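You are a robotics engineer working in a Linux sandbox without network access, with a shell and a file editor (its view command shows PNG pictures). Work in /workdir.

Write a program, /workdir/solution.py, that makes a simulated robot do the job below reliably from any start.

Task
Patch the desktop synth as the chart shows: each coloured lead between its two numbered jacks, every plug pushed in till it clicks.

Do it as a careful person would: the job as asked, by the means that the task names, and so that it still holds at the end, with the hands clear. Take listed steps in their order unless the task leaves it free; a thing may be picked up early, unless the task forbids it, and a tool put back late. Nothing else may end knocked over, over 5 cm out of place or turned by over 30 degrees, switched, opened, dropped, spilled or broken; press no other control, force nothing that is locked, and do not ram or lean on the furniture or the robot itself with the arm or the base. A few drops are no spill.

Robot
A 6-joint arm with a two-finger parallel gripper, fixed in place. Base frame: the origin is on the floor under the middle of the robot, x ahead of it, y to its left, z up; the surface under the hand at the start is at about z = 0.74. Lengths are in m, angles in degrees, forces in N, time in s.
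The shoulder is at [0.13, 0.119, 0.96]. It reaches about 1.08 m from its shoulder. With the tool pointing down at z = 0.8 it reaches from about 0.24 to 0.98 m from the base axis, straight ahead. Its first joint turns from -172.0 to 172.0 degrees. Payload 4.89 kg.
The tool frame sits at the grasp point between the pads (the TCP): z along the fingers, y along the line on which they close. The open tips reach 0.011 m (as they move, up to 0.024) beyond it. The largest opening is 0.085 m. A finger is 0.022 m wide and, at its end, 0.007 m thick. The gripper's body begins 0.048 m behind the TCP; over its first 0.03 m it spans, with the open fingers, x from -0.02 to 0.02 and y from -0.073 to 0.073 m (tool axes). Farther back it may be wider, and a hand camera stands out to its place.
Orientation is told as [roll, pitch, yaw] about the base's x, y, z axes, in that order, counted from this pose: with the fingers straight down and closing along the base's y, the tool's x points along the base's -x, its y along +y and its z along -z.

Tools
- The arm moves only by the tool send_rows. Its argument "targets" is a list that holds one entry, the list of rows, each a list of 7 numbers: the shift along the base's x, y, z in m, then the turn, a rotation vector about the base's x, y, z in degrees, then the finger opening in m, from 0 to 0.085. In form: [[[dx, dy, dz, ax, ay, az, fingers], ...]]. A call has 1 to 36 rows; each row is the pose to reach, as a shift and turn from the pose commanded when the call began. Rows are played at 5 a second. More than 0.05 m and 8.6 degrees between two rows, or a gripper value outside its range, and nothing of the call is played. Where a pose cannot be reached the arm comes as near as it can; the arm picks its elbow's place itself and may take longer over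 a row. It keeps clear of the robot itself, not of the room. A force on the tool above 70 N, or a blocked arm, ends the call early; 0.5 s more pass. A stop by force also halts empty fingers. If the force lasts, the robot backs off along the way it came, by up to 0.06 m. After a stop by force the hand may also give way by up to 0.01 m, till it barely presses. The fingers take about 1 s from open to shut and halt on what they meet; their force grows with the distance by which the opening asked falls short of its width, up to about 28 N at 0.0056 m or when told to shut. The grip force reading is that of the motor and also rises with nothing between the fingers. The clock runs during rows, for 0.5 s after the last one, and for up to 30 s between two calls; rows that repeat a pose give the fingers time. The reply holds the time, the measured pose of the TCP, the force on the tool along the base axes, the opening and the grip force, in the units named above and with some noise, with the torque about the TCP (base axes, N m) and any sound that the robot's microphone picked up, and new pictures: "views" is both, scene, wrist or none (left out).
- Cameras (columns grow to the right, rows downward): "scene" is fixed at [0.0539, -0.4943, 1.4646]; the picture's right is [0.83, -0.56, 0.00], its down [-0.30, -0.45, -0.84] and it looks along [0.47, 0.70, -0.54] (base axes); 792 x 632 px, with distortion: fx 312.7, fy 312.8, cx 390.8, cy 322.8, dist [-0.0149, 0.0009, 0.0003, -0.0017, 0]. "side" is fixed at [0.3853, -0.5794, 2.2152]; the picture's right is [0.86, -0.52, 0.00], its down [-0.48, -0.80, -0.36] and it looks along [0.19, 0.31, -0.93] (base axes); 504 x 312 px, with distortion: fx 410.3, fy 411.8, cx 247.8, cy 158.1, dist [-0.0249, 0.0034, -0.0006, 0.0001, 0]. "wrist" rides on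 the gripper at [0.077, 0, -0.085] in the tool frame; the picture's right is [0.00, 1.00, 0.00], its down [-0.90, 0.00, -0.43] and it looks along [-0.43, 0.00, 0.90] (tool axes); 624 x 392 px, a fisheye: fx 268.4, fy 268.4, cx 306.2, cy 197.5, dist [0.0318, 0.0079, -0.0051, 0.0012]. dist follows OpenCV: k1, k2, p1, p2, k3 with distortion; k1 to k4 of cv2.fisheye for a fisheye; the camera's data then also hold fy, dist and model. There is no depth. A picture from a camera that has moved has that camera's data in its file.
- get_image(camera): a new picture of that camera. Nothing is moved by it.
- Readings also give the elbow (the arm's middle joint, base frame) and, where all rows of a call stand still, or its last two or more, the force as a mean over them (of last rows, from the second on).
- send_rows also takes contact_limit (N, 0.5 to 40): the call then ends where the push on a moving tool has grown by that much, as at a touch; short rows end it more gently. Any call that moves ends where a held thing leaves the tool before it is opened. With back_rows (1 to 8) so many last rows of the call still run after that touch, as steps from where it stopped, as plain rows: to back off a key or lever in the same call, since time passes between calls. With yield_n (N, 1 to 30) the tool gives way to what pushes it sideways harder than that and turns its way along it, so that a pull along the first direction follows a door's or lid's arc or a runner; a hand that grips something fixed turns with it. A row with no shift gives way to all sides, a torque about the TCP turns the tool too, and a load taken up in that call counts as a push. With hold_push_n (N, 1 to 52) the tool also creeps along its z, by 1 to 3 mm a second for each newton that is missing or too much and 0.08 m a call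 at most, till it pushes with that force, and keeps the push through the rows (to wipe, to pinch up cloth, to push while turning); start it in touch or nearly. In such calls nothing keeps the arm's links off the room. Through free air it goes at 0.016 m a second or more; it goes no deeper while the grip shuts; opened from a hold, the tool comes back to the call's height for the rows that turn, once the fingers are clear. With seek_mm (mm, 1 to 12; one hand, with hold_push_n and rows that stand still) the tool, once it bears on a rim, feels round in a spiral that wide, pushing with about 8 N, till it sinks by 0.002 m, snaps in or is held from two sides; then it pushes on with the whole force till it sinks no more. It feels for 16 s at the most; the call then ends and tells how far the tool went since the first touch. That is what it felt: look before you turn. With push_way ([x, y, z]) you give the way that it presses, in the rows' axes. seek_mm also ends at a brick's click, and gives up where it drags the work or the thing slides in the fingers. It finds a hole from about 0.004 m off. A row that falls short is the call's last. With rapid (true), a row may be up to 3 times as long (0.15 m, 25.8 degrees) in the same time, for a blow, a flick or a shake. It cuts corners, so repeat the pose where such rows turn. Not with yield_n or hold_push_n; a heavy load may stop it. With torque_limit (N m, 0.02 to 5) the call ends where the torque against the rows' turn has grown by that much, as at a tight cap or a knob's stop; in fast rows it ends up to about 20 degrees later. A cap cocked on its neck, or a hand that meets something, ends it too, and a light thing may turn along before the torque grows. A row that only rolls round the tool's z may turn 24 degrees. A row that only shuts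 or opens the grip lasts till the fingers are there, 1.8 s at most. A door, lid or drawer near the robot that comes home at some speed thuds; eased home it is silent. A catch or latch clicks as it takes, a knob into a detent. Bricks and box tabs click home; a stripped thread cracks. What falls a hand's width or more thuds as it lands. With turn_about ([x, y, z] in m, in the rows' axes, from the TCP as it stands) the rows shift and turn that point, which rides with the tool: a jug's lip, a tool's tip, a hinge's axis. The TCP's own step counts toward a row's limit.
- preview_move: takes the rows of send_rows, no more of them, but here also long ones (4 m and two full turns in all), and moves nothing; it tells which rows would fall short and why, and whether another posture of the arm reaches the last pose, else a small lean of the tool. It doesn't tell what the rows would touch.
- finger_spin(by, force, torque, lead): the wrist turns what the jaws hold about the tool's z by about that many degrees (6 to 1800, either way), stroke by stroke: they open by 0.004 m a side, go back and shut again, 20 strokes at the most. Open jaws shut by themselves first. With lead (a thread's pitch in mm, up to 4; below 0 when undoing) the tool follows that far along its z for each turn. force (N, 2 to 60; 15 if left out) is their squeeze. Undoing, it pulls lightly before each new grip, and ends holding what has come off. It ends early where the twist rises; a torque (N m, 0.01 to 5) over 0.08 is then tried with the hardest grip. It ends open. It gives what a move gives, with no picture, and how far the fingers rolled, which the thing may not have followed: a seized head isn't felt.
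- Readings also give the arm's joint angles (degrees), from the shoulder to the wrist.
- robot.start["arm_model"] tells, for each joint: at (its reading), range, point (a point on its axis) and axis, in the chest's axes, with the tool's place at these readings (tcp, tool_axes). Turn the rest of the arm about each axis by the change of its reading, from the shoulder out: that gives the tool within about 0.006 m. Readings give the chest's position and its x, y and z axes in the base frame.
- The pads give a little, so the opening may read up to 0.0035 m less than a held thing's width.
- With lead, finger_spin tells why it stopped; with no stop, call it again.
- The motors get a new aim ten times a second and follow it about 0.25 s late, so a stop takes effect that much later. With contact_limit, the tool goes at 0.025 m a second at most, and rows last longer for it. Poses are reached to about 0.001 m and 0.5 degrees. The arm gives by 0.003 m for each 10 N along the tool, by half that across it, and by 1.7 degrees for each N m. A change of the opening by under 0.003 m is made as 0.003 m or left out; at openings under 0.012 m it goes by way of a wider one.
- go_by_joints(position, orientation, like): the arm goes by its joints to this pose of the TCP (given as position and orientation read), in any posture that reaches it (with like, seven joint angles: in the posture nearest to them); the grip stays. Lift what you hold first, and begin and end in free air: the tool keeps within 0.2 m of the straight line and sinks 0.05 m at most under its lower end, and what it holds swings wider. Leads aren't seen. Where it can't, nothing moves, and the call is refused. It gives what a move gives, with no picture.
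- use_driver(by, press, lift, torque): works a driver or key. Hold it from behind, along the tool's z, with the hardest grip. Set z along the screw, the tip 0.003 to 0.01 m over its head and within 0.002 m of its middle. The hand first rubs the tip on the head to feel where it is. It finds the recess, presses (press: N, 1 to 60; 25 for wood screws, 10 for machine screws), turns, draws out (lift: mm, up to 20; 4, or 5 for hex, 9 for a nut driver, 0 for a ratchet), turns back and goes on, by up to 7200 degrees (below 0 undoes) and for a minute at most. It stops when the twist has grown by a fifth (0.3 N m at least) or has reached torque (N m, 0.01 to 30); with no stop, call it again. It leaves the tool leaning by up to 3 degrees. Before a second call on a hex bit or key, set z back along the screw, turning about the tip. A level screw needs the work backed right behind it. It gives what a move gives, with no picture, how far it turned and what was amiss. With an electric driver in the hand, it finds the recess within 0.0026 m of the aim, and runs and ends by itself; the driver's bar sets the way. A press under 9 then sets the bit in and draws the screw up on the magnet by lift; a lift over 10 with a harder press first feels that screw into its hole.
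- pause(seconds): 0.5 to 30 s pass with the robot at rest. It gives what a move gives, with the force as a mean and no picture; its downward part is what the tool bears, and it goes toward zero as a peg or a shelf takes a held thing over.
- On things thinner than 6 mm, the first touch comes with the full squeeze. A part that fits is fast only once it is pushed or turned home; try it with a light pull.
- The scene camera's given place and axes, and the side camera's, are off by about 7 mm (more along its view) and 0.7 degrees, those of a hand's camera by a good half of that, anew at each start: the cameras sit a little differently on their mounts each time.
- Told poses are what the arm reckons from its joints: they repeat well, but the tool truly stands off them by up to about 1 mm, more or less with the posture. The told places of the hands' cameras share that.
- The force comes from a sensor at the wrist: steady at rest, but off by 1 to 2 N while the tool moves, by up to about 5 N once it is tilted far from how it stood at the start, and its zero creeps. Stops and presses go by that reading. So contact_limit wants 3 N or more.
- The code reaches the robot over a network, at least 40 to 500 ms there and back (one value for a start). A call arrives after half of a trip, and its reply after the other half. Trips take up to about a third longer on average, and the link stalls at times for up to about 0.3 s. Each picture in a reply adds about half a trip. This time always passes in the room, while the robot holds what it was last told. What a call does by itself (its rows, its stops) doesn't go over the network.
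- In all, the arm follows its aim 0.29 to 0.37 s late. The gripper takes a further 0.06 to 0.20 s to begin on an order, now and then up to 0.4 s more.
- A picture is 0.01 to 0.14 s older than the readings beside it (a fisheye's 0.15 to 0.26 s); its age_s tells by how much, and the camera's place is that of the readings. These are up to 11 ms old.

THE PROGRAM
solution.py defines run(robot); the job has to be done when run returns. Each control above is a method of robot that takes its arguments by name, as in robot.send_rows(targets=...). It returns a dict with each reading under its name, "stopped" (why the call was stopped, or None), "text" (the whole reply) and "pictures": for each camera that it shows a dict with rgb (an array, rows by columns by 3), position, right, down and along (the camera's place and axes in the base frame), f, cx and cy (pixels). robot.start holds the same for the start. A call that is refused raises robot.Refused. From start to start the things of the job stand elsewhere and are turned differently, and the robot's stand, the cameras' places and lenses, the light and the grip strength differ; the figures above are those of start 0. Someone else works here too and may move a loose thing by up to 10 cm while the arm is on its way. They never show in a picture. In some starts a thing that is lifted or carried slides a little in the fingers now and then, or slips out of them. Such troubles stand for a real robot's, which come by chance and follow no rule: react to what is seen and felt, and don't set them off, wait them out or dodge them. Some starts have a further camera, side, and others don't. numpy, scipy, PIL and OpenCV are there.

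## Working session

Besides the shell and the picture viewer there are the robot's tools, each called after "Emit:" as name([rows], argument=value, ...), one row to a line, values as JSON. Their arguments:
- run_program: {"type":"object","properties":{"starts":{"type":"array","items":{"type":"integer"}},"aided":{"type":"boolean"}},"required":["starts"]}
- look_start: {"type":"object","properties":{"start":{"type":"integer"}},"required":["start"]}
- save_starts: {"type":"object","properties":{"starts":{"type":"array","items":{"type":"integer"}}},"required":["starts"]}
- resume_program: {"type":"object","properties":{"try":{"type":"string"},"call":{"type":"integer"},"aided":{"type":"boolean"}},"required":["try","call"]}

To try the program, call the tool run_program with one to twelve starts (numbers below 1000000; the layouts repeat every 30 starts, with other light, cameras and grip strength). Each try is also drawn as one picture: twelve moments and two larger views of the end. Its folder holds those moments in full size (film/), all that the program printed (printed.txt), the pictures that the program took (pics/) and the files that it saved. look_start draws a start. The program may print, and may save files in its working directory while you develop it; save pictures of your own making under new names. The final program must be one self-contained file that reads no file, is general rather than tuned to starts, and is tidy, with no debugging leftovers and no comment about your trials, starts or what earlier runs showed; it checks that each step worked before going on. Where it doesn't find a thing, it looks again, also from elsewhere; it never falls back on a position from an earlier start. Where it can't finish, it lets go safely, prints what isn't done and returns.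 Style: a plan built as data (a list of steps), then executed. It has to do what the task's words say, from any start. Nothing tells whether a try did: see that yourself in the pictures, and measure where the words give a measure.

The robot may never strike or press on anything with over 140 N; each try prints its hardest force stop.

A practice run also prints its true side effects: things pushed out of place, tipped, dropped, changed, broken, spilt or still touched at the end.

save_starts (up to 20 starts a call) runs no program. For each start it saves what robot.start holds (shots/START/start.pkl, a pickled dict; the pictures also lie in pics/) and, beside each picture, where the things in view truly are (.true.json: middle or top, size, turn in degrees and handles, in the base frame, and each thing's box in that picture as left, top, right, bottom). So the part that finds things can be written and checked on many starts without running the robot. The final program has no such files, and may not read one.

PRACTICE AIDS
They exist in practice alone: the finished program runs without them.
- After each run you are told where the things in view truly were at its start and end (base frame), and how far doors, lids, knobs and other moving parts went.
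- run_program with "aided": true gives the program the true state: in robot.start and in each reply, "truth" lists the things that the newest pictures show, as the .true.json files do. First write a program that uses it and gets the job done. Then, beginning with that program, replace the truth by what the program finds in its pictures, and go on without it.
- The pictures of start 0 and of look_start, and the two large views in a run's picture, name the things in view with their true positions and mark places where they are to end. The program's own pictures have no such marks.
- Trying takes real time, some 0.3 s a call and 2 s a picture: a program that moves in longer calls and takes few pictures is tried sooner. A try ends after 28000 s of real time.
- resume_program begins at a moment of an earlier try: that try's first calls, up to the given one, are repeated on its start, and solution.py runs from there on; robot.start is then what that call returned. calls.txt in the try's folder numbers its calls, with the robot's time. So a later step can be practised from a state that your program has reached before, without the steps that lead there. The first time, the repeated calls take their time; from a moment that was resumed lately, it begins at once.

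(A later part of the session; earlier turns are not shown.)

Emit:
run_program(starts=[33,34,36,37,38,40], aided=true)

```text
start 33: the program ran to its end; ended at 1090 s after 479 calls; force stops 0; side effects: none; picture: runs/022_start33/film.png
truly, at the start (base frame, m): red synth lead middle [0.708, 0.244, 0.758]; red synth plug middle [0.812, 0.262, 0.762], turned -91.0 degrees; red synth plug middle [0.811, 0.222, 0.762], turned -91.0 degrees; yellow synth lead middle [0.707, 0.164, 0.758]; yellow synth plug middle [0.81, 0.182, 0.762], turned -91.0 degrees; yellow synth plug middle [0.809, 0.142, 0.762], turned -91.0 degrees; blue synth lead middle [0.705, 0.085, 0.758]; blue synth plug middle [0.809, 0.102, 0.762], turned -91.0 degrees; blue synth plug middle [0.808, 0.062, 0.762], turned -91.0 degrees; green synth lead middle [0.693, -0.488, 0.758]; green synth plug middle [0.797, -0.47, 0.762], turned -91.0 degrees; green synth plug middle [0.797, -0.51, 0.762], turned -91.0 degrees; white synth lead middle [0.692, -0.57, 0.758]; white synth plug middle [0.796, -0.552, 0.762], turned -91.0 degrees; white synth plug middle [0.795, -0.592, 0.762], turned -91.0 degrees; kitchen scale tare button middle [0.644, 0.495, 0.899], slid to -0.0 (shut 0.0, open 0.002)
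truly, at the end (base frame, m): red synth lead middle [0.45, -0.03, 0.773]; red synth plug middle [0.547, 0.003, 0.8], turned -91.0 degrees; red synth plug middle [0.546, -0.065, 0.8], turned -91.0 degrees; yellow synth lead middle [0.455, -0.143, 0.778]; yellow synth plug middle [0.544, -0.167, 0.8], turned -91.0 degrees; yellow synth plug middle [0.545, -0.099, 0.8], turned -91.0 degrees; blue synth lead middle [0.375, -0.251, 0.743]; blue synth plug middle [0.437, -0.344, 0.747], turned -151.0 degrees; blue synth plug middle [0.451, -0.25, 0.747], turned -69.0 degrees; green synth lead middle [0.445, -0.3, 0.772]; green synth plug middle [0.542, -0.269, 0.8], turned -91.0 degrees; green synth plug middle [0.541, -0.337, 0.8], turned -91.0 degrees; white synth lead middle [0.444, -0.35, 0.774]; white synth plug middle [0.541, -0.303, 0.8], turned -91.0 degrees; white synth plug middle [0.539, -0.405, 0.8], turned -91.0 degrees; desktop synth middle [0.584, -0.202, 0.821], turned -91.0 degrees
truly, parts that move: kitchen scale tare button slides from 0 (shut) to 2 (open) mm: -0 at the start, -0 to -0 on the way, -0 at the end; heated propagator warmth selector turns from 0 (shut) to 150 (open) degrees: 0 at the start, 0 to 0 on the way, 0 at the end
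Setback: the plug has left the fingers.
Setback: the plug has left the fingers.
Setback: the plug has left the fingers.
Setback: the plug has left the fingers.
Setback: the blue plug in jack 8 could not be gripped.
Setback: the plug has left the fingers.
Setback: the blue plug in jack 8 could not be gripped.
Setback: the plug has left the fingers.
Setback: the plug has left the fingers.
Setback: the blue plug does not click in jack 8.
Setback: the blue plug does not find jack 5.
Not done: the blue plug is not home in jack 8.
Not done: the blue plug is not home in jack 5.

start 34: the program ran to its end; ended at 1920 s after 723 calls; force stops 0; side effects: none; picture: runs/022_start34/film.png
truly, at the start (base frame, m): red synth lead middle [0.695, 0.235, 0.758]; red synth plug middle [0.798, 0.255, 0.762], turned -90.0 degrees; red synth plug middle [0.798, 0.215, 0.762], turned -90.0 degrees; yellow synth lead middle [0.695, 0.155, 0.758]; yellow synth plug middle [0.798, 0.175, 0.762], turned -90.0 degrees; yellow synth plug middle [0.798, 0.135, 0.762], turned -90.0 degrees; blue synth lead middle [0.694, 0.076, 0.758]; blue synth plug middle [0.798, 0.095, 0.762], turned -90.0 degrees; blue synth plug middle [0.798, 0.055, 0.762], turned -90.0 degrees; green synth lead middle [0.694, -0.497, 0.758]; green synth plug middle [0.798, -0.477, 0.762], turned -90.0 degrees; green synth plug middle [0.798, -0.517, 0.762], turned -90.0 degrees; white synth lead middle [0.695, -0.579, 0.758]; white synth plug middle [0.798, -0.559, 0.762], turned -90.0 degrees; white synth plug middle [0.798, -0.599, 0.762], turned -90.0 degrees; kitchen scale tare button middle [0.644, 0.495, 0.899], slid to -0.0 (shut 0.0, open 0.002)
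truly, at the end (base frame, m): red synth lead middle [0.458, -0.02, 0.781]; red synth plug middle [0.538, -0.009, 0.8], turned 90.0 degrees; red synth plug middle [0.539, -0.077, 0.8], turned -90.0 degrees; yellow synth lead middle [0.443, -0.144, 0.771]; yellow synth plug middle [0.539, -0.111, 0.8], turned -90.0 degrees; yellow synth plug middle [0.539, -0.179, 0.8], turned -90.0 degrees; blue synth lead middle [0.442, -0.195, 0.775]; blue synth plug middle [0.539, -0.145, 0.8], turned -90.0 degrees; blue synth plug middle [0.539, -0.247, 0.8], turned -90.0 degrees; green synth lead middle [0.442, -0.314, 0.772]; green synth plug middle [0.539, -0.281, 0.8], turned -90.0 degrees; green synth plug middle [0.539, -0.349, 0.8], turned -90.0 degrees; white synth lead middle [0.442, -0.365, 0.776]; white synth plug middle [0.539, -0.315, 0.8], turned -90.0 degrees; white synth plug middle [0.539, -0.417, 0.8], turned -90.0 degrees; desktop synth middle [0.58, -0.213, 0.821], turned -90.0 degrees
truly, parts that move: kitchen scale tare button slides from 0 (shut) to 2 (open) mm: -0 at the start, -0 to -0 on the way, -0 at the end; heated propagator lamp switch turns from 0 (shut) to 48 (open) degrees: -0 at the start, -0 to -0 on the way, -0 at the end; heated propagator warmth selector turns from 0 (shut) to 150 (open) degrees: 0 at the start, 0 to 0 on the way, 0 at the end
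Setback: the plug has left the fingers.
Setback: the plug has left the fingers.
Setback: the plug has left the fingers.
Setback: the plug has left the fingers.
Setback: the red plug does not click in jack 3.
Setback: the red plug does not click in jack 1.
Setback: the red plug does not click in jack 3.
Setback: the red plug is not in jack 3.
Setback: no red plug lies where it can be picked up.

start 36: the program ran to its end; ended at 1341 s after 526 calls; force stops 0; side effects: none; picture: runs/022_start36/film.png
truly, at the start (base frame, m): red synth lead middle [0.734, 0.299, 0.758]; red synth plug middle [0.837, 0.32, 0.762], turned -90.0 degrees; red synth plug middle [0.837, 0.28, 0.762], turned -90.0 degrees; yellow synth lead middle [0.734, 0.22, 0.758]; yellow synth plug middle [0.837, 0.24, 0.762], turned -90.0 degrees; yellow synth plug middle [0.838, 0.2, 0.762], turned -90.0 degrees; blue synth lead middle [0.734, 0.14, 0.758]; blue synth plug middle [0.838, 0.16, 0.762], turned -90.0 degrees; blue synth plug middle [0.838, 0.12, 0.762], turned -90.0 degrees; green synth lead middle [0.735, -0.433, 0.758]; green synth plug middle [0.839, -0.412, 0.762], turned -90.0 degrees; green synth plug middle [0.839, -0.452, 0.762], turned -90.0 degrees; white synth lead middle [0.735, -0.515, 0.758]; white synth plug middle [0.839, -0.494, 0.762], turned -90.0 degrees; white synth plug middle [0.839, -0.534, 0.762], turned -90.0 degrees; desktop synth middle [0.619, -0.149, 0.821], turned -90.0 degrees
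truly, at the end (base frame, m): red synth lead middle [0.482, 0.02, 0.772]; red synth plug middle [0.578, 0.055, 0.8], turned -90.0 degrees; red synth plug middle [0.578, -0.013, 0.8], turned -90.0 degrees; yellow synth lead middle [0.584, 0.366, 0.752]; yellow synth plug middle [0.62, 0.279, 0.762], turned -177.0 degrees; yellow synth plug middle [0.607, 0.261, 0.761], turned -159.0 degrees; blue synth lead middle [0.483, -0.133, 0.773]; blue synth plug middle [0.578, -0.081, 0.8], turned -90.0 degrees; blue synth plug middle [0.579, -0.183, 0.8], turned -90.0 degrees; green synth lead middle [0.444, -0.253, 0.754]; green synth plug middle [0.555, -0.216, 0.795], turned -84.0 degrees; green synth plug middle [0.492, -0.376, 0.746], turned -147.0 degrees; white synth lead middle [0.483, -0.3, 0.774]; white synth plug middle [0.579, -0.251, 0.8], turned -90.0 degrees; white synth plug middle [0.579, -0.353, 0.8], turned -90.0 degrees; desktop synth middle [0.62, -0.149, 0.821], turned -90.0 degrees
truly, parts that move: kitchen scale tare button slides from 0 (shut) to 2 (open) mm: -0 at the start, -0 to -0 on the way, -0 at the end; heated propagator lamp switch turns from 0 (shut) to 48 (open) degrees: -0 at the start, -0 to -0 on the way, -0 at the end; heated propagator warmth selector turns from 0 (shut) to 150 (open) degrees: 0 at the start, 0 to 0 on the way, 0 at the end
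Setback: the plug has left the fingers.
Setback: no yellow plug lies where it can be picked up.
Setback: no yellow plug lies where it can be picked up.
Setback: no yellow plug lies where it can be picked up.
Setback: no yellow plug lies where it can be picked up.
Setback: no yellow plug lies where it can be picked up.
Setback: no yellow plug lies where it can be picked up.
Setback: no yellow plug lies where it can be picked up.
Setback: no yellow plug lies where it can be picked up.
Setback: no yellow plug lies where it can be picked up.
Setback: the plug has left the fingers.
Setback: the green plug in jack 9 could not be gripped.
Setback: the plug has left the fingers.
Setback: the green plug in jack 9 could not be gripped.
Setback: the green plug in jack 9 could not be gripped.
Setback: the green plug in jack 9 could not be gripped.
Setback: the green plug in jack 9 could not be gripped.
Setback: the plug has left the fingers.
Setback: the green plug in jack 9 could not be gripped.
Setback: the green plug in jack 9 could not be gripped.
Not done: the yellow plug is not home in jack 4.
Not done: the yellow plug is not home in jack 6.
Not done: the green plug is not home in jack 9.
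Not done: the green plug is not home in jack 11.

start 37: the program ran to its end; ended at 928 s after 380 calls; force stops 0; side effects: none; picture: runs/022_start37/film.png
truly, at the start (base frame, m): red synth lead middle [0.666, 0.211, 0.758]; red synth plug middle [0.768, 0.236, 0.762], turned -87.0 degrees; red synth plug middle [0.77, 0.196, 0.762], turned -87.0 degrees; yellow synth lead middle [0.67, 0.131, 0.758]; yellow synth plug middle [0.772, 0.156, 0.762], turned -87.0 degrees; yellow synth plug middle [0.774, 0.116, 0.762], turned -87.0 degrees; blue synth lead middle [0.674, 0.052, 0.758]; blue synth plug middle [0.776, 0.076, 0.762], turned -87.0 degrees; blue synth plug middle [0.778, 0.036, 0.762], turned -87.0 degrees; green synth lead middle [0.701, -0.52, 0.758]; green synth plug middle [0.803, -0.495, 0.762], turned -87.0 degrees; green synth plug middle [0.805, -0.535, 0.762], turned -87.0 degrees; white synth lead middle [0.705, -0.602, 0.758]; white synth plug middle [0.807, -0.577, 0.762], turned -87.0 degrees; white synth plug middle [0.809, -0.617, 0.762], turned -87.0 degrees; kitchen scale tare button middle [0.644, 0.445, 0.899], slid to -0.0 (shut 0.0, open 0.002)
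truly, at the end (base frame, m): red synth lead middle [0.435, -0.071, 0.777]; red synth plug middle [0.525, -0.108, 0.8], turned 93.0 degrees; red synth plug middle [0.521, -0.04, 0.8], turned 93.0 degrees; yellow synth lead middle [0.433, -0.179, 0.771]; yellow synth plug middle [0.526, -0.142, 0.8], turned -87.0 degrees; yellow synth plug middle [0.53, -0.21, 0.8], turned -87.0 degrees; blue synth lead middle [0.444, -0.231, 0.778]; blue synth plug middle [0.533, -0.278, 0.8], turned -88.0 degrees; blue synth plug middle [0.528, -0.176, 0.8], turned -87.0 degrees; green synth lead middle [0.44, -0.349, 0.772]; green synth plug middle [0.535, -0.312, 0.8], turned -87.0 degrees; green synth plug middle [0.538, -0.38, 0.8], turned -87.0 degrees; white synth lead middle [0.442, -0.4, 0.774]; white synth plug middle [0.536, -0.346, 0.8], turned -87.0 degrees; white synth plug middle [0.541, -0.448, 0.8], turned -87.0 degrees; desktop synth middle [0.572, -0.242, 0.821], turned -87.0 degrees
truly, parts that move: kitchen scale tare button slides from 0 (shut) to 2 (open) mm: -0 at the start, -0 to -0 on the way, -0 at the end; heated propagator lamp switch turns from 0 (shut) to 48 (open) degrees: -0 at the start, -0 to -0 on the way, -0 at the end
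Setback: the plug has left the fingers.
Setback: the fingers missed the red plug.
Setback: the plug has left the fingers.
Setback: the plug has left the fingers.

start 38: the program ran to its end; ended at 1079 s after 402 calls; force stops 0; side effects: none; picture: runs/022_start38/film.png
truly, at the start (base frame, m): red synth lead middle [0.638, 0.208, 0.758]; red synth plug middle [0.741, 0.231, 0.762], turned -88.0 degrees; red synth plug middle [0.742, 0.191, 0.762], turned -88.0 degrees; yellow synth lead middle [0.641, 0.128, 0.758]; yellow synth plug middle [0.743, 0.151, 0.762], turned -88.0 degrees; yellow synth plug middle [0.744, 0.111, 0.762], turned -88.0 degrees; blue synth lead middle [0.642, 0.048, 0.758]; blue synth plug middle [0.745, 0.071, 0.762], turned -88.0 degrees; blue synth plug middle [0.746, 0.031, 0.762], turned -88.0 degrees; green synth lead middle [0.658, -0.524, 0.758]; green synth plug middle [0.761, -0.501, 0.762], turned -88.0 degrees; green synth plug middle [0.762, -0.541, 0.762], turned -88.0 degrees; white synth lead middle [0.661, -0.606, 0.758]; white synth plug middle [0.764, -0.583, 0.762], turned -88.0 degrees; white synth plug middle [0.765, -0.623, 0.762], turned -88.0 degrees; kitchen scale tare button middle [0.594, 0.445, 0.899], slid to -0.0 (shut 0.0, open 0.002)
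truly, at the end (base frame, m): red synth lead middle [0.394, -0.066, 0.783]; red synth plug middle [0.488, -0.04, 0.8], turned -88.0 degrees; red synth plug middle [0.491, -0.108, 0.8], turned 92.0 degrees; yellow synth lead middle [0.397, -0.177, 0.771]; yellow synth plug middle [0.492, -0.142, 0.8], turned -88.0 degrees; yellow synth plug middle [0.494, -0.21, 0.8], turned -88.0 degrees; blue synth lead middle [0.398, -0.229, 0.773]; blue synth plug middle [0.493, -0.176, 0.8], turned -88.0 degrees; blue synth plug middle [0.495, -0.278, 0.8], turned -88.0 degrees; green synth lead middle [0.4, -0.347, 0.772]; green synth plug middle [0.496, -0.312, 0.8], turned -88.0 degrees; green synth plug middle [0.498, -0.38, 0.8], turned -88.0 degrees; white synth lead middle [0.402, -0.398, 0.774]; white synth plug middle [0.497, -0.346, 0.8], turned -88.0 degrees; white synth plug middle [0.5, -0.448, 0.8], turned -88.0 degrees; desktop synth middle [0.535, -0.243, 0.821], turned -88.0 degrees
truly, parts that move: kitchen scale tare button slides from 0 (shut) to 2 (open) mm: -0 at the start, -0 to -0 on the way, -0 at the end; heated propagator lamp switch turns from 0 (shut) to 48 (open) degrees: -0 at the start, -0 to -0 on the way, -0 at the end
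Setback: the plug has left the fingers.
Setback: the fingers missed the red plug.
Setback: the plug has left the fingers.
Setback: no red plug lies where it can be picked up.
Setback: the plug has left the fingers.
Setback: the plug has left the fingers.

start 40: the program ran to its end; ended at 1616 s after 751 calls; force stops 1, the hardest at 70 N; side effects: none; picture: runs/022_start40/film.png
truly, at the start (base frame, m): red synth lead middle [0.6, 0.242, 0.758]; red synth plug middle [0.703, 0.263, 0.762], turned -90.0 degrees; red synth plug middle [0.704, 0.223, 0.762], turned -90.0 degrees; yellow synth lead middle [0.601, 0.162, 0.758]; yellow synth plug middle [0.704, 0.183, 0.762], turned -90.0 degrees; yellow synth plug middle [0.704, 0.143, 0.762], turned -90.0 degrees; blue synth lead middle [0.601, 0.083, 0.758]; blue synth plug middle [0.704, 0.103, 0.762], turned -90.0 degrees; blue synth plug middle [0.704, 0.063, 0.762], turned -90.0 degrees; green synth lead middle [0.604, -0.49, 0.758]; green synth plug middle [0.707, -0.469, 0.762], turned -90.0 degrees; green synth plug middle [0.707, -0.509, 0.762], turned -90.0 degrees; white synth lead middle [0.604, -0.572, 0.758]; white synth plug middle [0.708, -0.551, 0.762], turned -90.0 degrees; white synth plug middle [0.708, -0.591, 0.762], turned -90.0 degrees; patch chart middle [0.869, 0.124, 0.873], turned -90.0 degrees
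truly, at the end (base frame, m): red synth lead middle [0.403, -0.423, 0.769]; red synth plug middle [0.325, -0.383, 0.746], turned -104.0 degrees; red synth plug middle [0.337, -0.347, 0.746], turned -139.0 degrees; yellow synth lead middle [0.265, 0.015, 0.742]; yellow synth plug middle [0.331, -0.048, 0.747], turned -149.0 degrees; yellow synth plug middle [0.333, -0.072, 0.747], turned -134.0 degrees; blue synth lead middle [0.35, -0.19, 0.772]; blue synth plug middle [0.446, -0.139, 0.8], turned -90.0 degrees; blue synth plug middle [0.446, -0.241, 0.8], turned -90.0 degrees; green synth lead middle [0.339, -0.299, 0.768]; green synth plug middle [0.446, -0.275, 0.8], turned -90.0 degrees; green synth plug middle [0.424, -0.343, 0.796], turned -90.0 degrees; white synth lead middle [0.35, -0.357, 0.776]; white synth plug middle [0.447, -0.309, 0.8], turned -90.0 degrees; white synth plug middle [0.447, -0.411, 0.8], turned -90.0 degrees; desktop synth middle [0.487, -0.206, 0.821], turned -90.0 degrees
truly, parts that move: heated propagator lamp switch turns from 0 (shut) to 48 (open) degrees: -0 at the start, -0 to -0 on the way, -0 at the end; kitchen scale tare button slides from 0 (shut) to 2 (open) mm: -0 at the start, -0 to -0 on the way, -0 at the end
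Setback: the plug has left the fingers.
Setback: the plug has left the fingers.
Setback: the plug has left the fingers.
Setback: no red plug lies where it can be picked up.
Setback: no red plug lies where it can be picked up.
Setback: no red plug lies where it can be picked up.
Setback: no red plug lies where it can be picked up.
Setback: no red plug lies where it can be picked up.
Setback: no red plug lies where it can be picked up.
Setback: no red plug lies where it can be picked up.
Setback: the plug has left the fingers.
Setback: no yellow plug lies where it can be picked up.
Setback: no yellow plug lies where it can be picked up.
Setback: no yellow plug lies where it can be picked up.
Setback: no yellow plug lies where it can be picked up.
Setback: no yellow plug lies where it can be picked up.
Setback: no yellow plug lies where it can be picked up.
Setback: no yellow plug lies where it can be picked up.
Setback: no yellow plug lies where it can be picked up.
Setback: no yellow plug lies where it can be picked up.
Setback: something is in the way of the blue plug.
Setback: the fingers missed the blue plug.
Setback: the fingers missed the blue plug.
Setback: the plug has left the fingers.
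Setback: the plug has left the fingers.
Setback: the plug has left the fingers.
Setback: the plug has left the fingers.
Setback: the plug has left the fingers.
Setback: the plug has left the fingers.
Setback: the plug has left the fingers.
Setback: the green plug in jack 11 could not be gripped.
Setback: the green plug in jack 11 could not be gripped.
Setback: the green plug in jack 11 could not be gripped.
Not done: the red plug is not home in jack 1.
Not done: the red plug is not home in jack 3.
Not done: the yellow plug is not home in jack 4.
Not done: the yellow plug is not home in jack 6.
Not done: the green plug is not home in jack 11.
```

```bash
cd /workdir && python3 summ.py 022 | cut -c1-2600
```

```text
022_start33 ['END 8 t 1089.5 cpu 33'] searches 15 finds 9 min take 0.93
    hole v -0.5 0.1 h -0.4 3.9 above -0.0 0.5  gap -2.1 50.0 match 0.0
    [insert red 1] stop insert.find_hole.probe@46; [insert red 1] stop insert.find_hole.probe@48; [lay_out yellow 4 -1] FAULT; [lay_out yellow 4 -1] heard thud@67; [lay_out yellow 4 -1] the plug has left the fingers; [insert blue 5] FAULT; [insert blue 5] the plug has left the fingers; [lay_out blue 8 -1] FAULT; [lay_out blue 8 -1] heard thud, thud@157; [lay_out blue 8 -1] the plug has left the fingers; [lay_out blue 5 -1] FAULT; [lay_out blue 5 -1] heard thud@179; [lay_out blue 5 -1] the plug has left the fingers; [insert blue 8] stop insert.find_hole.probe@208; [insert blue 8] stop insert.find_hole.probe@210; [insert blue 8] stop insert.find_hole.probe@212; [insert blue 8] stop insert.find_hole.probe@214; [insert blue 8] stop insert.find_hole@215; [insert blue 8] stop insert.push_home@219; [confirm blue 8] regrip@227; [confirm blue 8] the blue plug in jack 8 could not be gripped; [confirm blue 8] regrip@240; [confirm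 blue 8] stop confirm.push_home@242; [confirm blue 8] the plug has left the fingers; [confirm blue 8] regrip@255; [confirm blue 8] the blue plug in jack 8 could not be gripped; [confirm blue 8] regrip@268; [confirm blue 8] stop confirm.push_home@270; [confirm blue 8] the plug has left the fingers; [confirm blue 8] regrip@283; [confirm blue 8] stop confirm.push_home@285; [confirm blue 8] the plug has left the fingers; [confirm blue 8] regrip@298; [confirm blue 8] stop confirm.push_home@300; [confirm blue 8] regrip@308; [confirm blue 8] stop confirm.push_home@310; [confirm blue 8] regrip@319; [confirm blue 8] stop confirm.push_home@321; [unplug blue 8] regrip@332; [unplug blue 8] the blue plug does not click in jack 8; [insert blue 5] stop insert.find_hole.probe@363; [insert blue 5] stop insert.find_hole.probe@365; [insert blue 5] stop insert.find_hole.probe@367; [insert blue 5] stop insert.find_hole.probe@369; [insert blue 5] the blue plug does not find jack 5
    PRINTED Setback: the plug has left the fingers.
Setback: the plug has left the fingers.
Setback: the plug has left the fingers.
Setback: the plug has left the fingers.
Setback: the blue plug in jack 8 could not be gripped.
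Setback: the plug has left the fingers.
Setback: the blue plug in jack 8 could not be gripped.
Setback: the plug has left the fingers.
Setback: the plug has left the fingers.
Setback: the blue plug does not click in jack 8.
Setback: the blue plug does not find jack 5.
Not done: the blue plug is not home in jack 8.
Not done: the blue plug is not home in jack 5.
022_start34 ['END 10 t 1919.9 cpu 39'] searches 29 finds 9 min take 0.89
    hole v -0.3 0.2 h -3.5 3.4 above -0.1 0.2  gap -28.0 48.7 match -0.01
    [lay_out red 3 1] FAULT; [lay_out red 3 1] the plug has left the fingers; [lay_out red 1 -1] FAULT; [lay_out red 1 -1] heard thud@48; [lay_out red 1 -1] the plug has left the fingers; [lay_out red 1 1] FAULT; [lay_out red 1 1] heard thud@69; [lay_out red 1 1] the plug has left the fingers; [insert red 3] FAULT; [insert red 3] the plug has left the fingers; [insert red 3] stop insert.find_hole.probe@121; [insert red 3] stop insert.find_hole.probe@123; [insert red 3] stop insert.find_hole.probe@125; [insert red 3] stop insert.find_hole.probe@127; [insert red 3] stop insert.push_home@131; [confirm red 3] regrip@139; [confirm red 3] stop confirm.push_home@141; [confirm red 3] regrip@149; [confirm red 3] stop confirm.push_home@151; [confirm red 3] regrip@160; [confirm red 3] stop confirm.push_home@162; [unplug red 3] regrip@173; [unplug red 3] the red plug does not click in jack 3; [insert red 1] stop insert.find_hole.probe@204; [insert red 1] stop insert.find_hole.probe@206; [insert red 1] stop insert.find_hole.probe@208; [insert red 1] stop insert.find_hole.probe@210; [insert red 1] stop insert.push_home@214; [confirm red 1] regrip@222; [confirm red 1] stop confirm.push_home@224; [confirm red 1] regrip@232; [confirm red 1] stop confirm.push_home@234; [confirm red 1] regrip@243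; [confirm red 1] stop confirm.push_home@245; [unplug red 1] regrip@256; [unplug red 1] the red plug does not click in jack 1; [insert red 1] stop insert.find_hole.probe@287; [insert red 1] stop insert.find_hole.probe@289; [insert red 1] stop insert.find_hole.probe@291; [insert red 1] stop insert.find_hole.probe@293; [insert red 1] stop insert.push_home@298; [confirm red 1] regrip@306; [confirm red 1] stop confirm.push_home@308; [confirm red 1] regrip@316; [confirm red 1] stop confirm.push_home@318; [confirm red 1] regrip@327; [insert red 3] stop insert.find_hole.probe@345; [insert red 3] stop insert.find_hole.probe@347; [insert red 3] stop insert.find_hole.probe@349; [insert red 3] stop insert.find_hole.probe@351; [insert red 3] stop insert.find_hole@352; [insert red 3] stop insert.push_home@356; [confirm red 3] regrip@365; [confirm red 3] stop confirm.push_home@367; [confirm red 3] regrip@376; [confirm red 3] stop confirm.push_home@378; [confirm red 3] regrip@388; [confirm red 3] stop confirm.push_home@390; [unplug red 3] regrip@403; [unplug red 3] the red plug does not click in jack 3; [insert red 3] stop insert.find_hole.probe@427; [insert red 3] stop insert.find_hole.probe@429; [insert red 3] stop insert.find_hole.probe@431; [insert red 3] stop insert.find_hole.probe@433; [ins
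022_start36 ['END 6 t 1341.1 cpu 47'] searches 92 finds 9 min take 0.93
    hole v -0.3 0.4 h -3.4 2.9 above -0.1 1.0  gap -15.4 38.2 match 0.0
    [insert red 1] FAULT; [insert red 1] stop insert.push_home@52; [confirm red 1] regrip@60; [confirm red 1] stop confirm.push_home@62; [confirm red 1] regrip@70; [lay_out yellow 4 -1] FAULT; [lay_out yellow 4 -1] heard thud@87; [lay_out yellow 4 -1] the plug has left the fingers; [pick yellow 1] no yellow plug lies where it can be picked up; [pick yellow 1] no yellow plug lies where it can be picked up; [pick yellow 1] no yellow plug lies where it can be picked up; [pick yellow 1] no yellow plug lies where it can be picked up; [pick yellow 1] no yellow plug lies where it can be picked up; [pick yellow 1] no yellow plug lies where it can be picked up; [pick yellow 1] no yellow plug lies where it can be picked up; [pick yellow 1] no yellow plug lies where it can be picked up; [pick yellow 1] no yellow plug lies where it can be picked up; [insert blue 5] stop insert.find_hole.probe@259; [insert blue 5] stop insert.push_home@265; [confirm blue 5] regrip@273; [lay_out green 9 -1] FAULT; [lay_out green 9 -1] heard thud@308; [lay_out green 9 -1] the plug has left the fingers; [insert green 9] stop insert.find_hole.probe@335; [insert green 9] stop insert.find_hole.probe@337; [insert green 9] stop insert.find_hole.probe@339; [insert green 9] stop insert.find_hole.probe@341; [insert green 9] stop insert.find_hole@342; [insert green 9] stop insert.push_home@346; [confirm green 9] regrip@355; [confirm green 9] the green plug in jack 9 could not be gripped; [confirm green 9] regrip@368; [confirm green 9] stop confirm.push_home@370; [confirm green 9] the plug has left the fingers; [confirm green 9] regrip@383; [confirm green 9] the green plug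 in jack 9 could not be gripped; [confirm green 9] regrip@396; [confirm green 9] the green plug in jack 9 could not be gripped; [confirm green 9] regrip@409; [confirm green 9] the green plug in jack 9 could not be gripped; [confirm green 9] regrip@424; [confirm green 9] the green plug in jack 9 could not be gripped; [confirm green 9] regrip@437; [confirm green 9] stop confirm.push_home@439; [confirm green 9] the plug has left the fingers; [confirm green 9] regrip@452; [confirm green 9] the green plug in jack 9 could not be gripped; [confirm green 9] regrip@467; [confirm green 9] the green plug in jack 9 could not be gripped
    PRINTED Setback: the plug has left the fingers.
Setback: no yellow plug lies where it can be picked up.
Setback: no yellow plug lies where it can be picked up.
Setback: no yellow plug lies where it can be picked up.
Setback: no yellow plug lies where it can be picked up.
Setback: no yellow plug lies where it can be picked up.
Setback: no yellow plug lies where it can be picked up.
Setback: no yellow plug lies where it can be picked up.
Setback: no yellow plug lies where it can be picked up.
Setback: no yellow plug lies where it can be picked up.
Setback: the plug has left the fingers.
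Setback: the green plug in jack 9 could not be gripped.
Setback: the plug has left the fingers.
Setback: the green plug in jack 9 could not be gripped.
Setback: the green plug in jack 9 could not be gripped.
Setback: the green plug in jack 9 could not be gripped.
Setback: the green plug in jack 9 could not be gripped.
Setback: the plug has left the fingers.
Setback: the green plug in jack 9 could not be gripped.
Setback: the green plug in jack 9 could not be gripped.
Not done: the yellow plug is not home in jack 4.
Not done: the yellow plug is not home in jack 6.
Not done: the green plug is not home in jack 9.
Not done: the green plug is not home in jack 11.
022_start37 ['END 10 t 927.9 cpu 28'] searches 15 finds 9 min take 0.87
    hole v -0.7 0.3 h -0.5 0.5 above -0.2 1.1  gap -1.6 30.0 match -0.01
    [lay_out red 3 1] FAULT; [lay_out red 3 1] heard thud@23; [lay_out red 3 1] the plug has left the fingers; [pick red -1] the fingers missed the red plug; [lay_out red 1 -1] FAULT; [lay_out red 1 -1] heard thud@75; [lay_out red 1 -1] the plug has left the fingers; [insert red 1] stop insert.find_hole.probe@109; [insert red 1] stop insert.find_hole.probe@111; [insert red 1] stop insert.find_hole.probe@113; [insert red 1] stop insert.find_hole@114; [insert red 3] stop insert.push_home@138; [confirm red 3] regrip@146; [insert yellow 6] FAULT; [insert yellow 6] stop insert.push_home@193; [confirm yellow 6] regrip@201; [lay_out blue 5 -1] FAULT; [lay_out blue 5 -1] heard thud@216; [lay_out blue 5 -1] the plug has left the fingers; [insert blue 5] stop insert.push_home@267; [confirm blue 5] regrip@275
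022_start38 ['END 10 t 1079.1 cpu 32'] searches 26 finds 9 min take 0.84
    hole v -0.3 0.2 h -0.6 0.4 above 0.0 1.6  gap -24.3 48.9 match 0.0
    [lay_out red 3 1] FAULT; [lay_out red 3 1] heard thud@20; [lay_out red 3 1] the plug has left the fingers; [pick red -1] the fingers missed the red plug; [insert red 1] stop insert.find_hole.probe@71; [insert red 1] stop insert.push_home@75; [confirm red 1] regrip@83; [confirm red 1] stop confirm.push_home@85; [confirm red 1] regrip@93; [insert red 3] FAULT; [insert red 3] the plug has left the fingers; [pick red] no red plug lies where it can be picked up; [unplug red 1] regrip@137; [unplug red 1] heard pop@138; [lay_out red 1 1] FAULT; [lay_out red 1 1] heard thud@141; [lay_out red 1 1] the plug has left the fingers; [lay_out red 3 -1] FAULT; [lay_out red 3 -1] heard thud, thud@163; [lay_out red 3 -1] the plug has left the fingers
022_start40 ['END 5 t 1616.5 cpu 75'] searches 160 finds 9 min take 0.9
    hole v -0.9 0.1 h -3.6 2.6 above -0.3 0.2  gap -29.1 40.7 match -0.0
    [lay_out red 1 -1] FAULT; [lay_out red 1 -1] heard thud@23; [lay_out red 1 -1] the plug has left the fingers; [lay_out red 1 1] FAULT; [lay_out red 1 1] heard thud@44; [lay_out red 1 1] the plug has left the fingers; [lay_out red 3 -1] FAULT; [lay_out red 3 -1] heard thud@65; [lay_out red 3 -1] the plug has left the fingers; [pick red -1] no red plug lies where it can be picked up; [pick red -1] no red plug lies where it can be picked up; [pick red -1] no red plug lies where it can be picked up; [pick red -1] no red plug lies where it can be picked up; [pick red -1] no red plug lies where it can be picked up; [pick red -1] no red plug lies where it can be picked up; [pick red -1] no red plug lies where it can be picked up; [lay_out yellow 4 -1] FAULT;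 [lay_out yellow 4 -1] heard thud@199; [lay_out yellow 4 -1] the plug has left the fingers; [pick yellow -1] no yellow plug lies where it can be picked up; [pick yellow -1] no yellow plug lies where it can be picked up; [pick yellow -1] no yellow plug lies where it can be picked up; [pick yellow -1] no yellow plug lies where it can be picked up; [pick yellow -1] no yellow plug lies where it can be picked up; [pick yellow -1] no yellow plug lies where it can be picked up; [pick yellow -1] no yellow plug lies where it can be picked up; [pick yellow -1] no yellow plug lies where it can be picked up; [pick yellow -1] no yellow plug lies where it can be picked up; [insert blue 5] stop insert.push_home@375; [confirm blue 5] regrip@383; [confirm blue 5] stop confirm.push_home@385; [confirm blue 5] regrip@393; [pick blue] something is in the way of the blue plug; [pick blue] the fingers missed the blue plug; [pick blue] stop pick.grip@459; [pick blue] the fingers missed the blue plug; [insert blue 8] stop insert.find_hole.probe@481; [insert blue 8] stop insert.find_hole.probe@483; [insert blue 8] stop insert.find_hole.probe@485; [insert blue 8] stop insert.push_home@489; [confirm blue 8] regrip@497; [insert green 11] stop insert.find_hole.probe@539; [insert green 11] stop insert.find_hole.probe@541; [insert green 11] stop insert.find_hole.probe@543; [insert green 11] stop insert.find_hole.probe@545; [insert green 11] stop insert.push_home@550; [confirm green 11] regrip@558; [confirm green 11] stop confirm.push_home@560; [confirm green 11] regrip@568; [confirm green 11] stop confirm.push_home@570; [confirm green 11] the plug has left the fingers; [confirm green 11] regrip@581; [confirm green 11] stop confirm.push_home@583; [confirm green 11] the plug has left the fingers; [confirm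 green 11] regrip@595; [confirm g
    PRINTED Setback: the plug has left the fingers.
Setback: the plug has left the fingers.
Setback: the plug has left the fingers.
Setback: no red plug lies where it can be picked up.
Setback: no red plug lies where it can be picked up.
Setback: no red plug lies where it can be picked up.
Setback: no red plug lies where it can be picked up.
Setback: no red plug lies where it can be picked up.
Setback: no red plug lies where it can be picked up.
Setback: no red plug lies where it can be picked up.
Setback: the plug has left the fingers.
Setback: no yellow plug lies where it can be picked up.
Setback: no yellow plug lies where it can be picked up.
Setback: no yellow plug lies where it can be picked up.
Setback: no yellow plug lies where it can be picked up.
Setback: no yellow plug lies where it can be picked up.
Setback: no yellow plug lies where it can be picked up.
Setback: no yellow plug lies where it can be picked up.
Setback: no yellow plug lies where it can be picked up.
Setback: no yellow plug lies where it can be picked up.
Setback: something is in the way of the blue plug.
Setback: the fingers missed the blue plug.
Setback: the fingers missed the blue plug.
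Setback: the plug has left the fingers.
Setback: the plug has left the fingers.
Setback: the plug has left the fingers.
Setback: the plug has left the fingers.
Setback: the plug has left the fingers.
Setback: the plug has left the fingers.
Setback: the plug has left the fingers.
Setback: the green plug in jack 11 could not be gripped.
Setback: the green plug in jack 11 could not be gripped.
Setback: the green plug in jack 11 could not be gripped.
Not done: the red plug is not home in jack 1.
Not done: the red plug is not home in jack 3.
Not done: the yellow plug is not home in jack 4.
Not done: the yellow plug is not home in jack 6.
Not done: the green plug is not home in jack 11.
```

```bash
cd /workdir && ./lg 022_start33 190 246 200
```

```text
190 take_stock.inspect [17.3 -94.3 124.8] -0.1 0.1 0.0 F [0.3 -0.4 -0.1] w 0.022 PIC
 gap 8 0.9 0.18 aside 0.1 False TRUE []
===== pick blue -1
191 pick.search [-79.7 -359.7 124.7] -0.1 0.1 0.0 F [0.7 0.2 0.1] w 0.028 PIC
 seen ['[-94 -362 -53] 176 m0.96', '[-116 -269 -53] 160 m0.96', '[-17 -285 -53] -1 m0.73', '[-27 -289 -38] -1 m0.71', '[-28 -289 -38] -1 m0.71'] TRUE [([-115, -362, -50], -180, -12), ([-134, -263, -52
192 pick.look_closer [-105.8 -294.2 77.9] -144.5 7.4 0.1 F [0.7 -0.5 0. ] w 0.028 
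193 pick.look_closer [-115.9 -269.3 27.3] 160.3 9.9 0.0 F [0.8 -0.4 0.2] w 0.028 PIC
 seen ['[-100 -366 -53] 171 m0.97', '[-119 -271 -53] 157 m0.97', '[-119 -271 -53] 157 m0.96', '[-100 -366 -53] 171 m0.96', '[-21 -289 -53] -3 m0.69'] TRUE [([-115, -362, -50], -180, -12), ([-134, -263
 take [-119 -271 -53] 157 m0.97 [10. 0.]
194 pick.touch_down [-118.4 -271.1 -2.7] 157.2 9.9 0.1 F [0.4 -0.2 0.2] w 0.028 
195 pick.touch_down cont [-118.4 -270.9 -46.3] 157.2 9.9 0.1 F [0.7 -0.2 0.5] w 0.028 blue off [-1.1 -2. -3.6] yaw 3 rise -7 
196 pick.touch_down cont [-118.5 -271.1 -54. ] 157.2 9.9 0.1 F [1. 0. 0.5] w 0.028 STOP blue off [-1.1 -2.2 4.1] yaw 3 rise -7 
197 pick.touch_down [-118.5 -271.1 -53.9] 157.2 9.9 0.1 F [1. 0.1 0.3] w 0.028 blue off [-1.1 -2.2 4. ] yaw 3 rise -7 
198 pick.grip [-118.4 -271.3 -53. ] 157.2 10.1 0.0 F [0.5 -0.6 1.7] w 0.0128 blue off [-0.8 -0.1 3.4] yaw 3 rise -8 
199 pick [-118.5 -270.8 -28.6] 157.2 10.1 0.0 F [0.9 -0.1 0.1] w 0.0128 blue off [-0.7 -0.6 4. ] yaw 3 rise -8 
===== lay_out blue 8 -1
200 lay_out cont [-87.6 -271.1 253.1] -56.0 10.4 -0.1 F [0.5 0.9 -1.5] w 0.0128 blue off [-1.1 -1.3 3.1] yaw 3 rise -7 
201 lay_out cont [-75.2 -271. 359.6] -0.0 10.0 0.0 F [0.4 0.9 -0.9] w 0.0128 blue off [-0.9 -1.3 3.8] yaw 2 rise -8 
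202 lay_out cont [-74.5 -274.3 359.6] 59.7 10.0 0.0 F [0.1 0.6 0. ] w 0.0132 blue off [-0.7 -0.8 3.8] yaw 2 rise -8 
203 lay_out cont [-74.8 -274. 289.9] 59.7 10.0 0.0 F [0.4 0.3 0.1] w 0.0132 blue off [-1.4 -0.2 3.5] yaw 2 rise -8 
204 lay_out cont [-75.1 -253.6 239.9] 59.7 10.0 0.0 F [-0. 0.3 0.2] w 0.0128 blue off [-1.3 -1.2 3.5] yaw 2 rise -8 
205 lay_out cont [-75.3 -33.5 59.7] 59.7 10.0 0.0 F [0.2 -0.3 0. ] w 0.0128 blue off [-1.5 -1.1 3.7] yaw 2 rise -8 
===== insert blue 8
206 insert [-77.1 -33.8 40.1] 0.1 10.1 -0.1 F [-0.1 0.8 -0.3] w 0.0128 blue off [-0.7 -0.8 4.3] yaw 3 rise -8 
207 insert [-61.6 -33.7 0.2] 0.1 10.1 -0.1 F [0. 1. 0.1] w 0.0128 blue off [-1.2 -1.6 3.2] yaw 3 rise -8 
208 insert.find_hole.probe cont [-51.3 -34. 0.4] 0.1 10.0 -0.1 F [-0.5 0.5 -0.4] w 0.0128 STOP blue off [-0.6 -1.1 4. ] yaw 3 rise -8 
209 insert.find_hole.probe [-56.7 -34.4 -3.7] -0.4 10.1 -0.1 F [0.1 0.8 -0.2] w 0.0128 blue off [-1.1 -1.8 4.1] yaw 4 rise -8 
210 insert.find_hole.probe cont [-51.3 -34.1 -3.6] -0.4 9.7 -0.1 F [-0.6 1.1 0.2] w 0.0128 STOP blue off [-1.5 -2. 3.1] yaw 4 rise -8 
211 insert.find_hole.probe [-56.8 -34. -7.5] 0.2 10.1 0.3 F [0.8 0.7 0.1] w 0.0128 blue off [-1. -1.1 3.9] yaw 3 rise -8 
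212 insert.find_hole.probe cont [-51.3 -33.8 -7. ] 0.1 9.7 0.3 F [-1.4 0.7 -0.3] w 0.0128 STOP blue off [-1.6 -1.2 3.5] yaw 3 rise -8 
213 insert.find_hole.probe [-56.4 -33.9 3.5] 0.2 10.8 0.0 F [0.4 0.5 -0.5] w 0.0128 blue off [-1.5 -1.2 3.7] yaw 3 rise -7 
214 insert.find_hole.probe cont [-44.5 -33.9 3.5] 0.0 10.2 -0.1 F [-0.8 1.1 -1.3] w 0.0128 STOP blue off [-1.3 -1. 3.9] yaw 3 rise -8 
215 insert.find_hole cont [-44.3 -33.9 3.5] 0.0 10.1 -0.1 F [-0.7 1.3 -0.4] w 0.0128 STOP blue off [-0.5 -1. 3.9] yaw 3 rise -8 
 hole [-0. 0.1 3.1] above 0.5
216 insert.pin_is_held cont [-44.3 -33.6 3.8] -0.3 9.9 -0.4 F [-1.3 -3.1 -2.7] w 0.0128 blue off [-0.5 -1.3 3.6] yaw 3 rise -8 
217 insert.pin_is_held cont [-44.3 -34.1 3.9] 0.2 9.8 0.4 F [-2. 5. -1.8] w 0.0128 blue off [-0.5 -1.8 3.6] yaw 3 rise -8 
218 insert.pin_is_held [-44.3 -33.9 3.9] -0.1 9.7 0.3 F [-1.8 2.9 -2.1] w 0.0128 blue off [-0.6 -1. 3.6] yaw 3 rise -8 
219 insert.push_home cont [-43.2 -34.1 3.5] -0.3 9.2 0.2 F [-0.6 0.4 -1.3] w 0.0128 STOP blue off [-1.6 -1.9 3.7] yaw 3 rise -7 
220 insert.push_home [-43.3 -34.1 3.1] -0.3 9.7 0.3 F [0.2 0.1 -2.8] w 0.0128 blue off [-1.6 -1.9 3. ] yaw 3 rise -7 
221 insert.push_home.withdraw.grip [-43. -34.3 4.2] -0.3 10.1 -0.1 F [0.6 0.6 -0.9] w 0.022 blue off [1.2 -11.6 -4.8] yaw 32 rise -8 
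222 insert.push_home.withdraw [-47.9 -34.1 34.1] -0.3 10.1 -0.1 F [0.4 0.7 -0.5] w 0.022 
===== confirm blue 8
223 confirm.inspect [16.7 -33.8 125.6] -0.0 0.4 0.0 F [0.8 0.7 -0.1] w 0.022 PIC
 gap 8 20.7 0.92 aside 1.4 True TRUE [([-26, -36, -3], -148, 8)]
224 confirm.inspect [17.3 26.3 124.8] -0.0 0.1 0.3 F [0.1 0.3 -0.2] w 0.022 PIC
 gap 8 21.2 0.95 aside -0.5 True TRUE [([-26, -36, -3], -148, 8)]
225 confirm.regrip [-50.3 -34.2 39.4] -0.1 10.0 -0.1 F [1. 0.7 -0.8] w 0.022 
226 confirm.regrip cont [-43. -33.9 0.6] -0.1 10.0 -0.1 F [-0. 0.9 0.3] w 0.022 blue off [1.1 -12.1 -1.2] yaw 32 rise -8 
227 confirm.regrip.grip [-43.1 -34. 0.7] -0.1 10.0 -0.1 F [-0.1 0.8 0.8] w 0.0104 blue off [2.7 -13. -0.9] yaw 40 rise -9 
228 confirm.regrip.withdraw.grip [-43.1 -33.9 0.7] 0.2 10.0 -0.1 F [0.1 0.8 0.2] w 0.0224 blue off [2.2 -12.7 -1.3] yaw 38 rise -8 
229 confirm.regrip.withdraw [-49.1 -33.9 30.1] 0.2 10.0 -0.2 F [0.6 1. -0.6] w 0.0224 
!! SETBACK the blue plug in jack 8 could not be gripped
===== let_go blue
===== take_stock blue
230 take_stock.track_synth [-60.3 -0.2 139.6] 0.2 15.0 0.1 F [-0.1 1.4 -0.1] w 0.0224 PIC
 synth [0.5467 -0.2006 0.7992] -1.16
231 take_stock.inspect [16.5 68.4 124.6] 0.1 0.1 -0.3 F [1. 0.4 0.2] w 0.0224 PIC
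 gap 5 35.7 0.0 aside -5.7 False TRUE []
232 take_stock.inspect [17. 127.6 125.1] 0.1 -0.2 0.1 F [0.7 0.3 -0.2] w 0.0224 PIC
 gap 5 -0.5 0.34 aside 15.7 False TRUE []
233 take_stock.inspect [17.2 7.9 125. ] 0.1 0.1 0.0 F [0.5 -0.2 -0.4] w 0.0224 PIC
 gap 5 21.0 0.0 aside -0.0 False TRUE []
234 take_stock.inspect [16.9 -34.2 125.3] 0.1 0.1 0.0 F [0.6 0.4 -0.1] w 0.0224 PIC
 gap 8 20.7 0.94 aside -0.1 True TRUE [([-26, -35, -3], -142, 8)]
235 take_stock.inspect [17. 26.4 124.7] 0.1 0.1 0.0 F [0.5 0.7 0.1] w 0.0224 PIC
 gap 8 21.2 0.96 aside -2.2 True TRUE [([-26, -35, -3], -142, 8)]
===== confirm blue 8
236 confirm.inspect [16.8 -34.4 124.7] 0.1 0.1 0.0 F [0.8 0.1 0.3] w 0.0224 PIC
 gap 8 21.1 0.94 aside 0.1 True TRUE [([-26, -35, -3], -142, 8)]
237 confirm.inspect [17. 26.2 125. ] 0.1 0.1 0.0 F [0.9 0.3 -0.6] w 0.0224 PIC
 gap 8 21.3 0.95 aside -2.0 True TRUE [([-26, -35, -3], -142, 8)]
238 confirm.regrip [-51.1 -33.3 39.2] -0.3 10.0 0.0 F [0.6 0.5 -0.3] w 0.0224 
239 confirm.regrip cont [-44.4 -33.9 0.1] -0.3 10.0 0.0 F [0.6 0.5 0.2] w 0.0224 blue off [3.6 -12.6 -0.7] yaw 38 rise -8 
240 confirm.regrip.grip [-44.4 -33.9 0.2] 0.3 10.0 0.0 F [0.3 0.9 0.4] w 0.0112 blue off [4.8 -14.2 -0.8] yaw 44 rise -8 
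241 confirm [-44.4 -33.9 0.3] -0.0 9.9 0.0 F [-2.1 2.7 1.3] w 0.0112 blue off [5.4 -14.6 -0.9] yaw 46 rise -8 
242 confirm.push_home cont [-41.3 -33.9 0.8] -0.0 9.1 0.1 F [0.8 2.8 2.1] w 0.0092 STOP blue off [5.4 -17. -1.7] yaw 58 rise -10 
!! SETBACK the plug has left the fingers
===== let_go blue
243 let_go.withdraw.grip [-42.1 -34.8 -0.1] -0.0 9.9 0.1 F [0.8 1.6 0.5] w 0.022 blue off [-0.5 -8. -0.5] yaw 28 rise -8 
244 let_go.withdraw [-46.7 -35. 29.4] -0.0 9.9 0.1 F [0.5 1.5 -0.7] w 0.022 
===== take_stock blue
245 take_stock.track_synth [-59.7 -0.4 140. ] -0.0 15.1 0.0 F [0.2 1.6 -0. ] w 0.022 PIC
 synth [0.5467 -0.2006 0.7992] -1.16
246 take_stock.inspect [16.5 68.1 124.4] -0.1 0.2 -0.2 F [0.9 0.6 0. ] w 0.022 PIC
 gap 5 35.7 0.0 aside -5.7 False TRUE []
```

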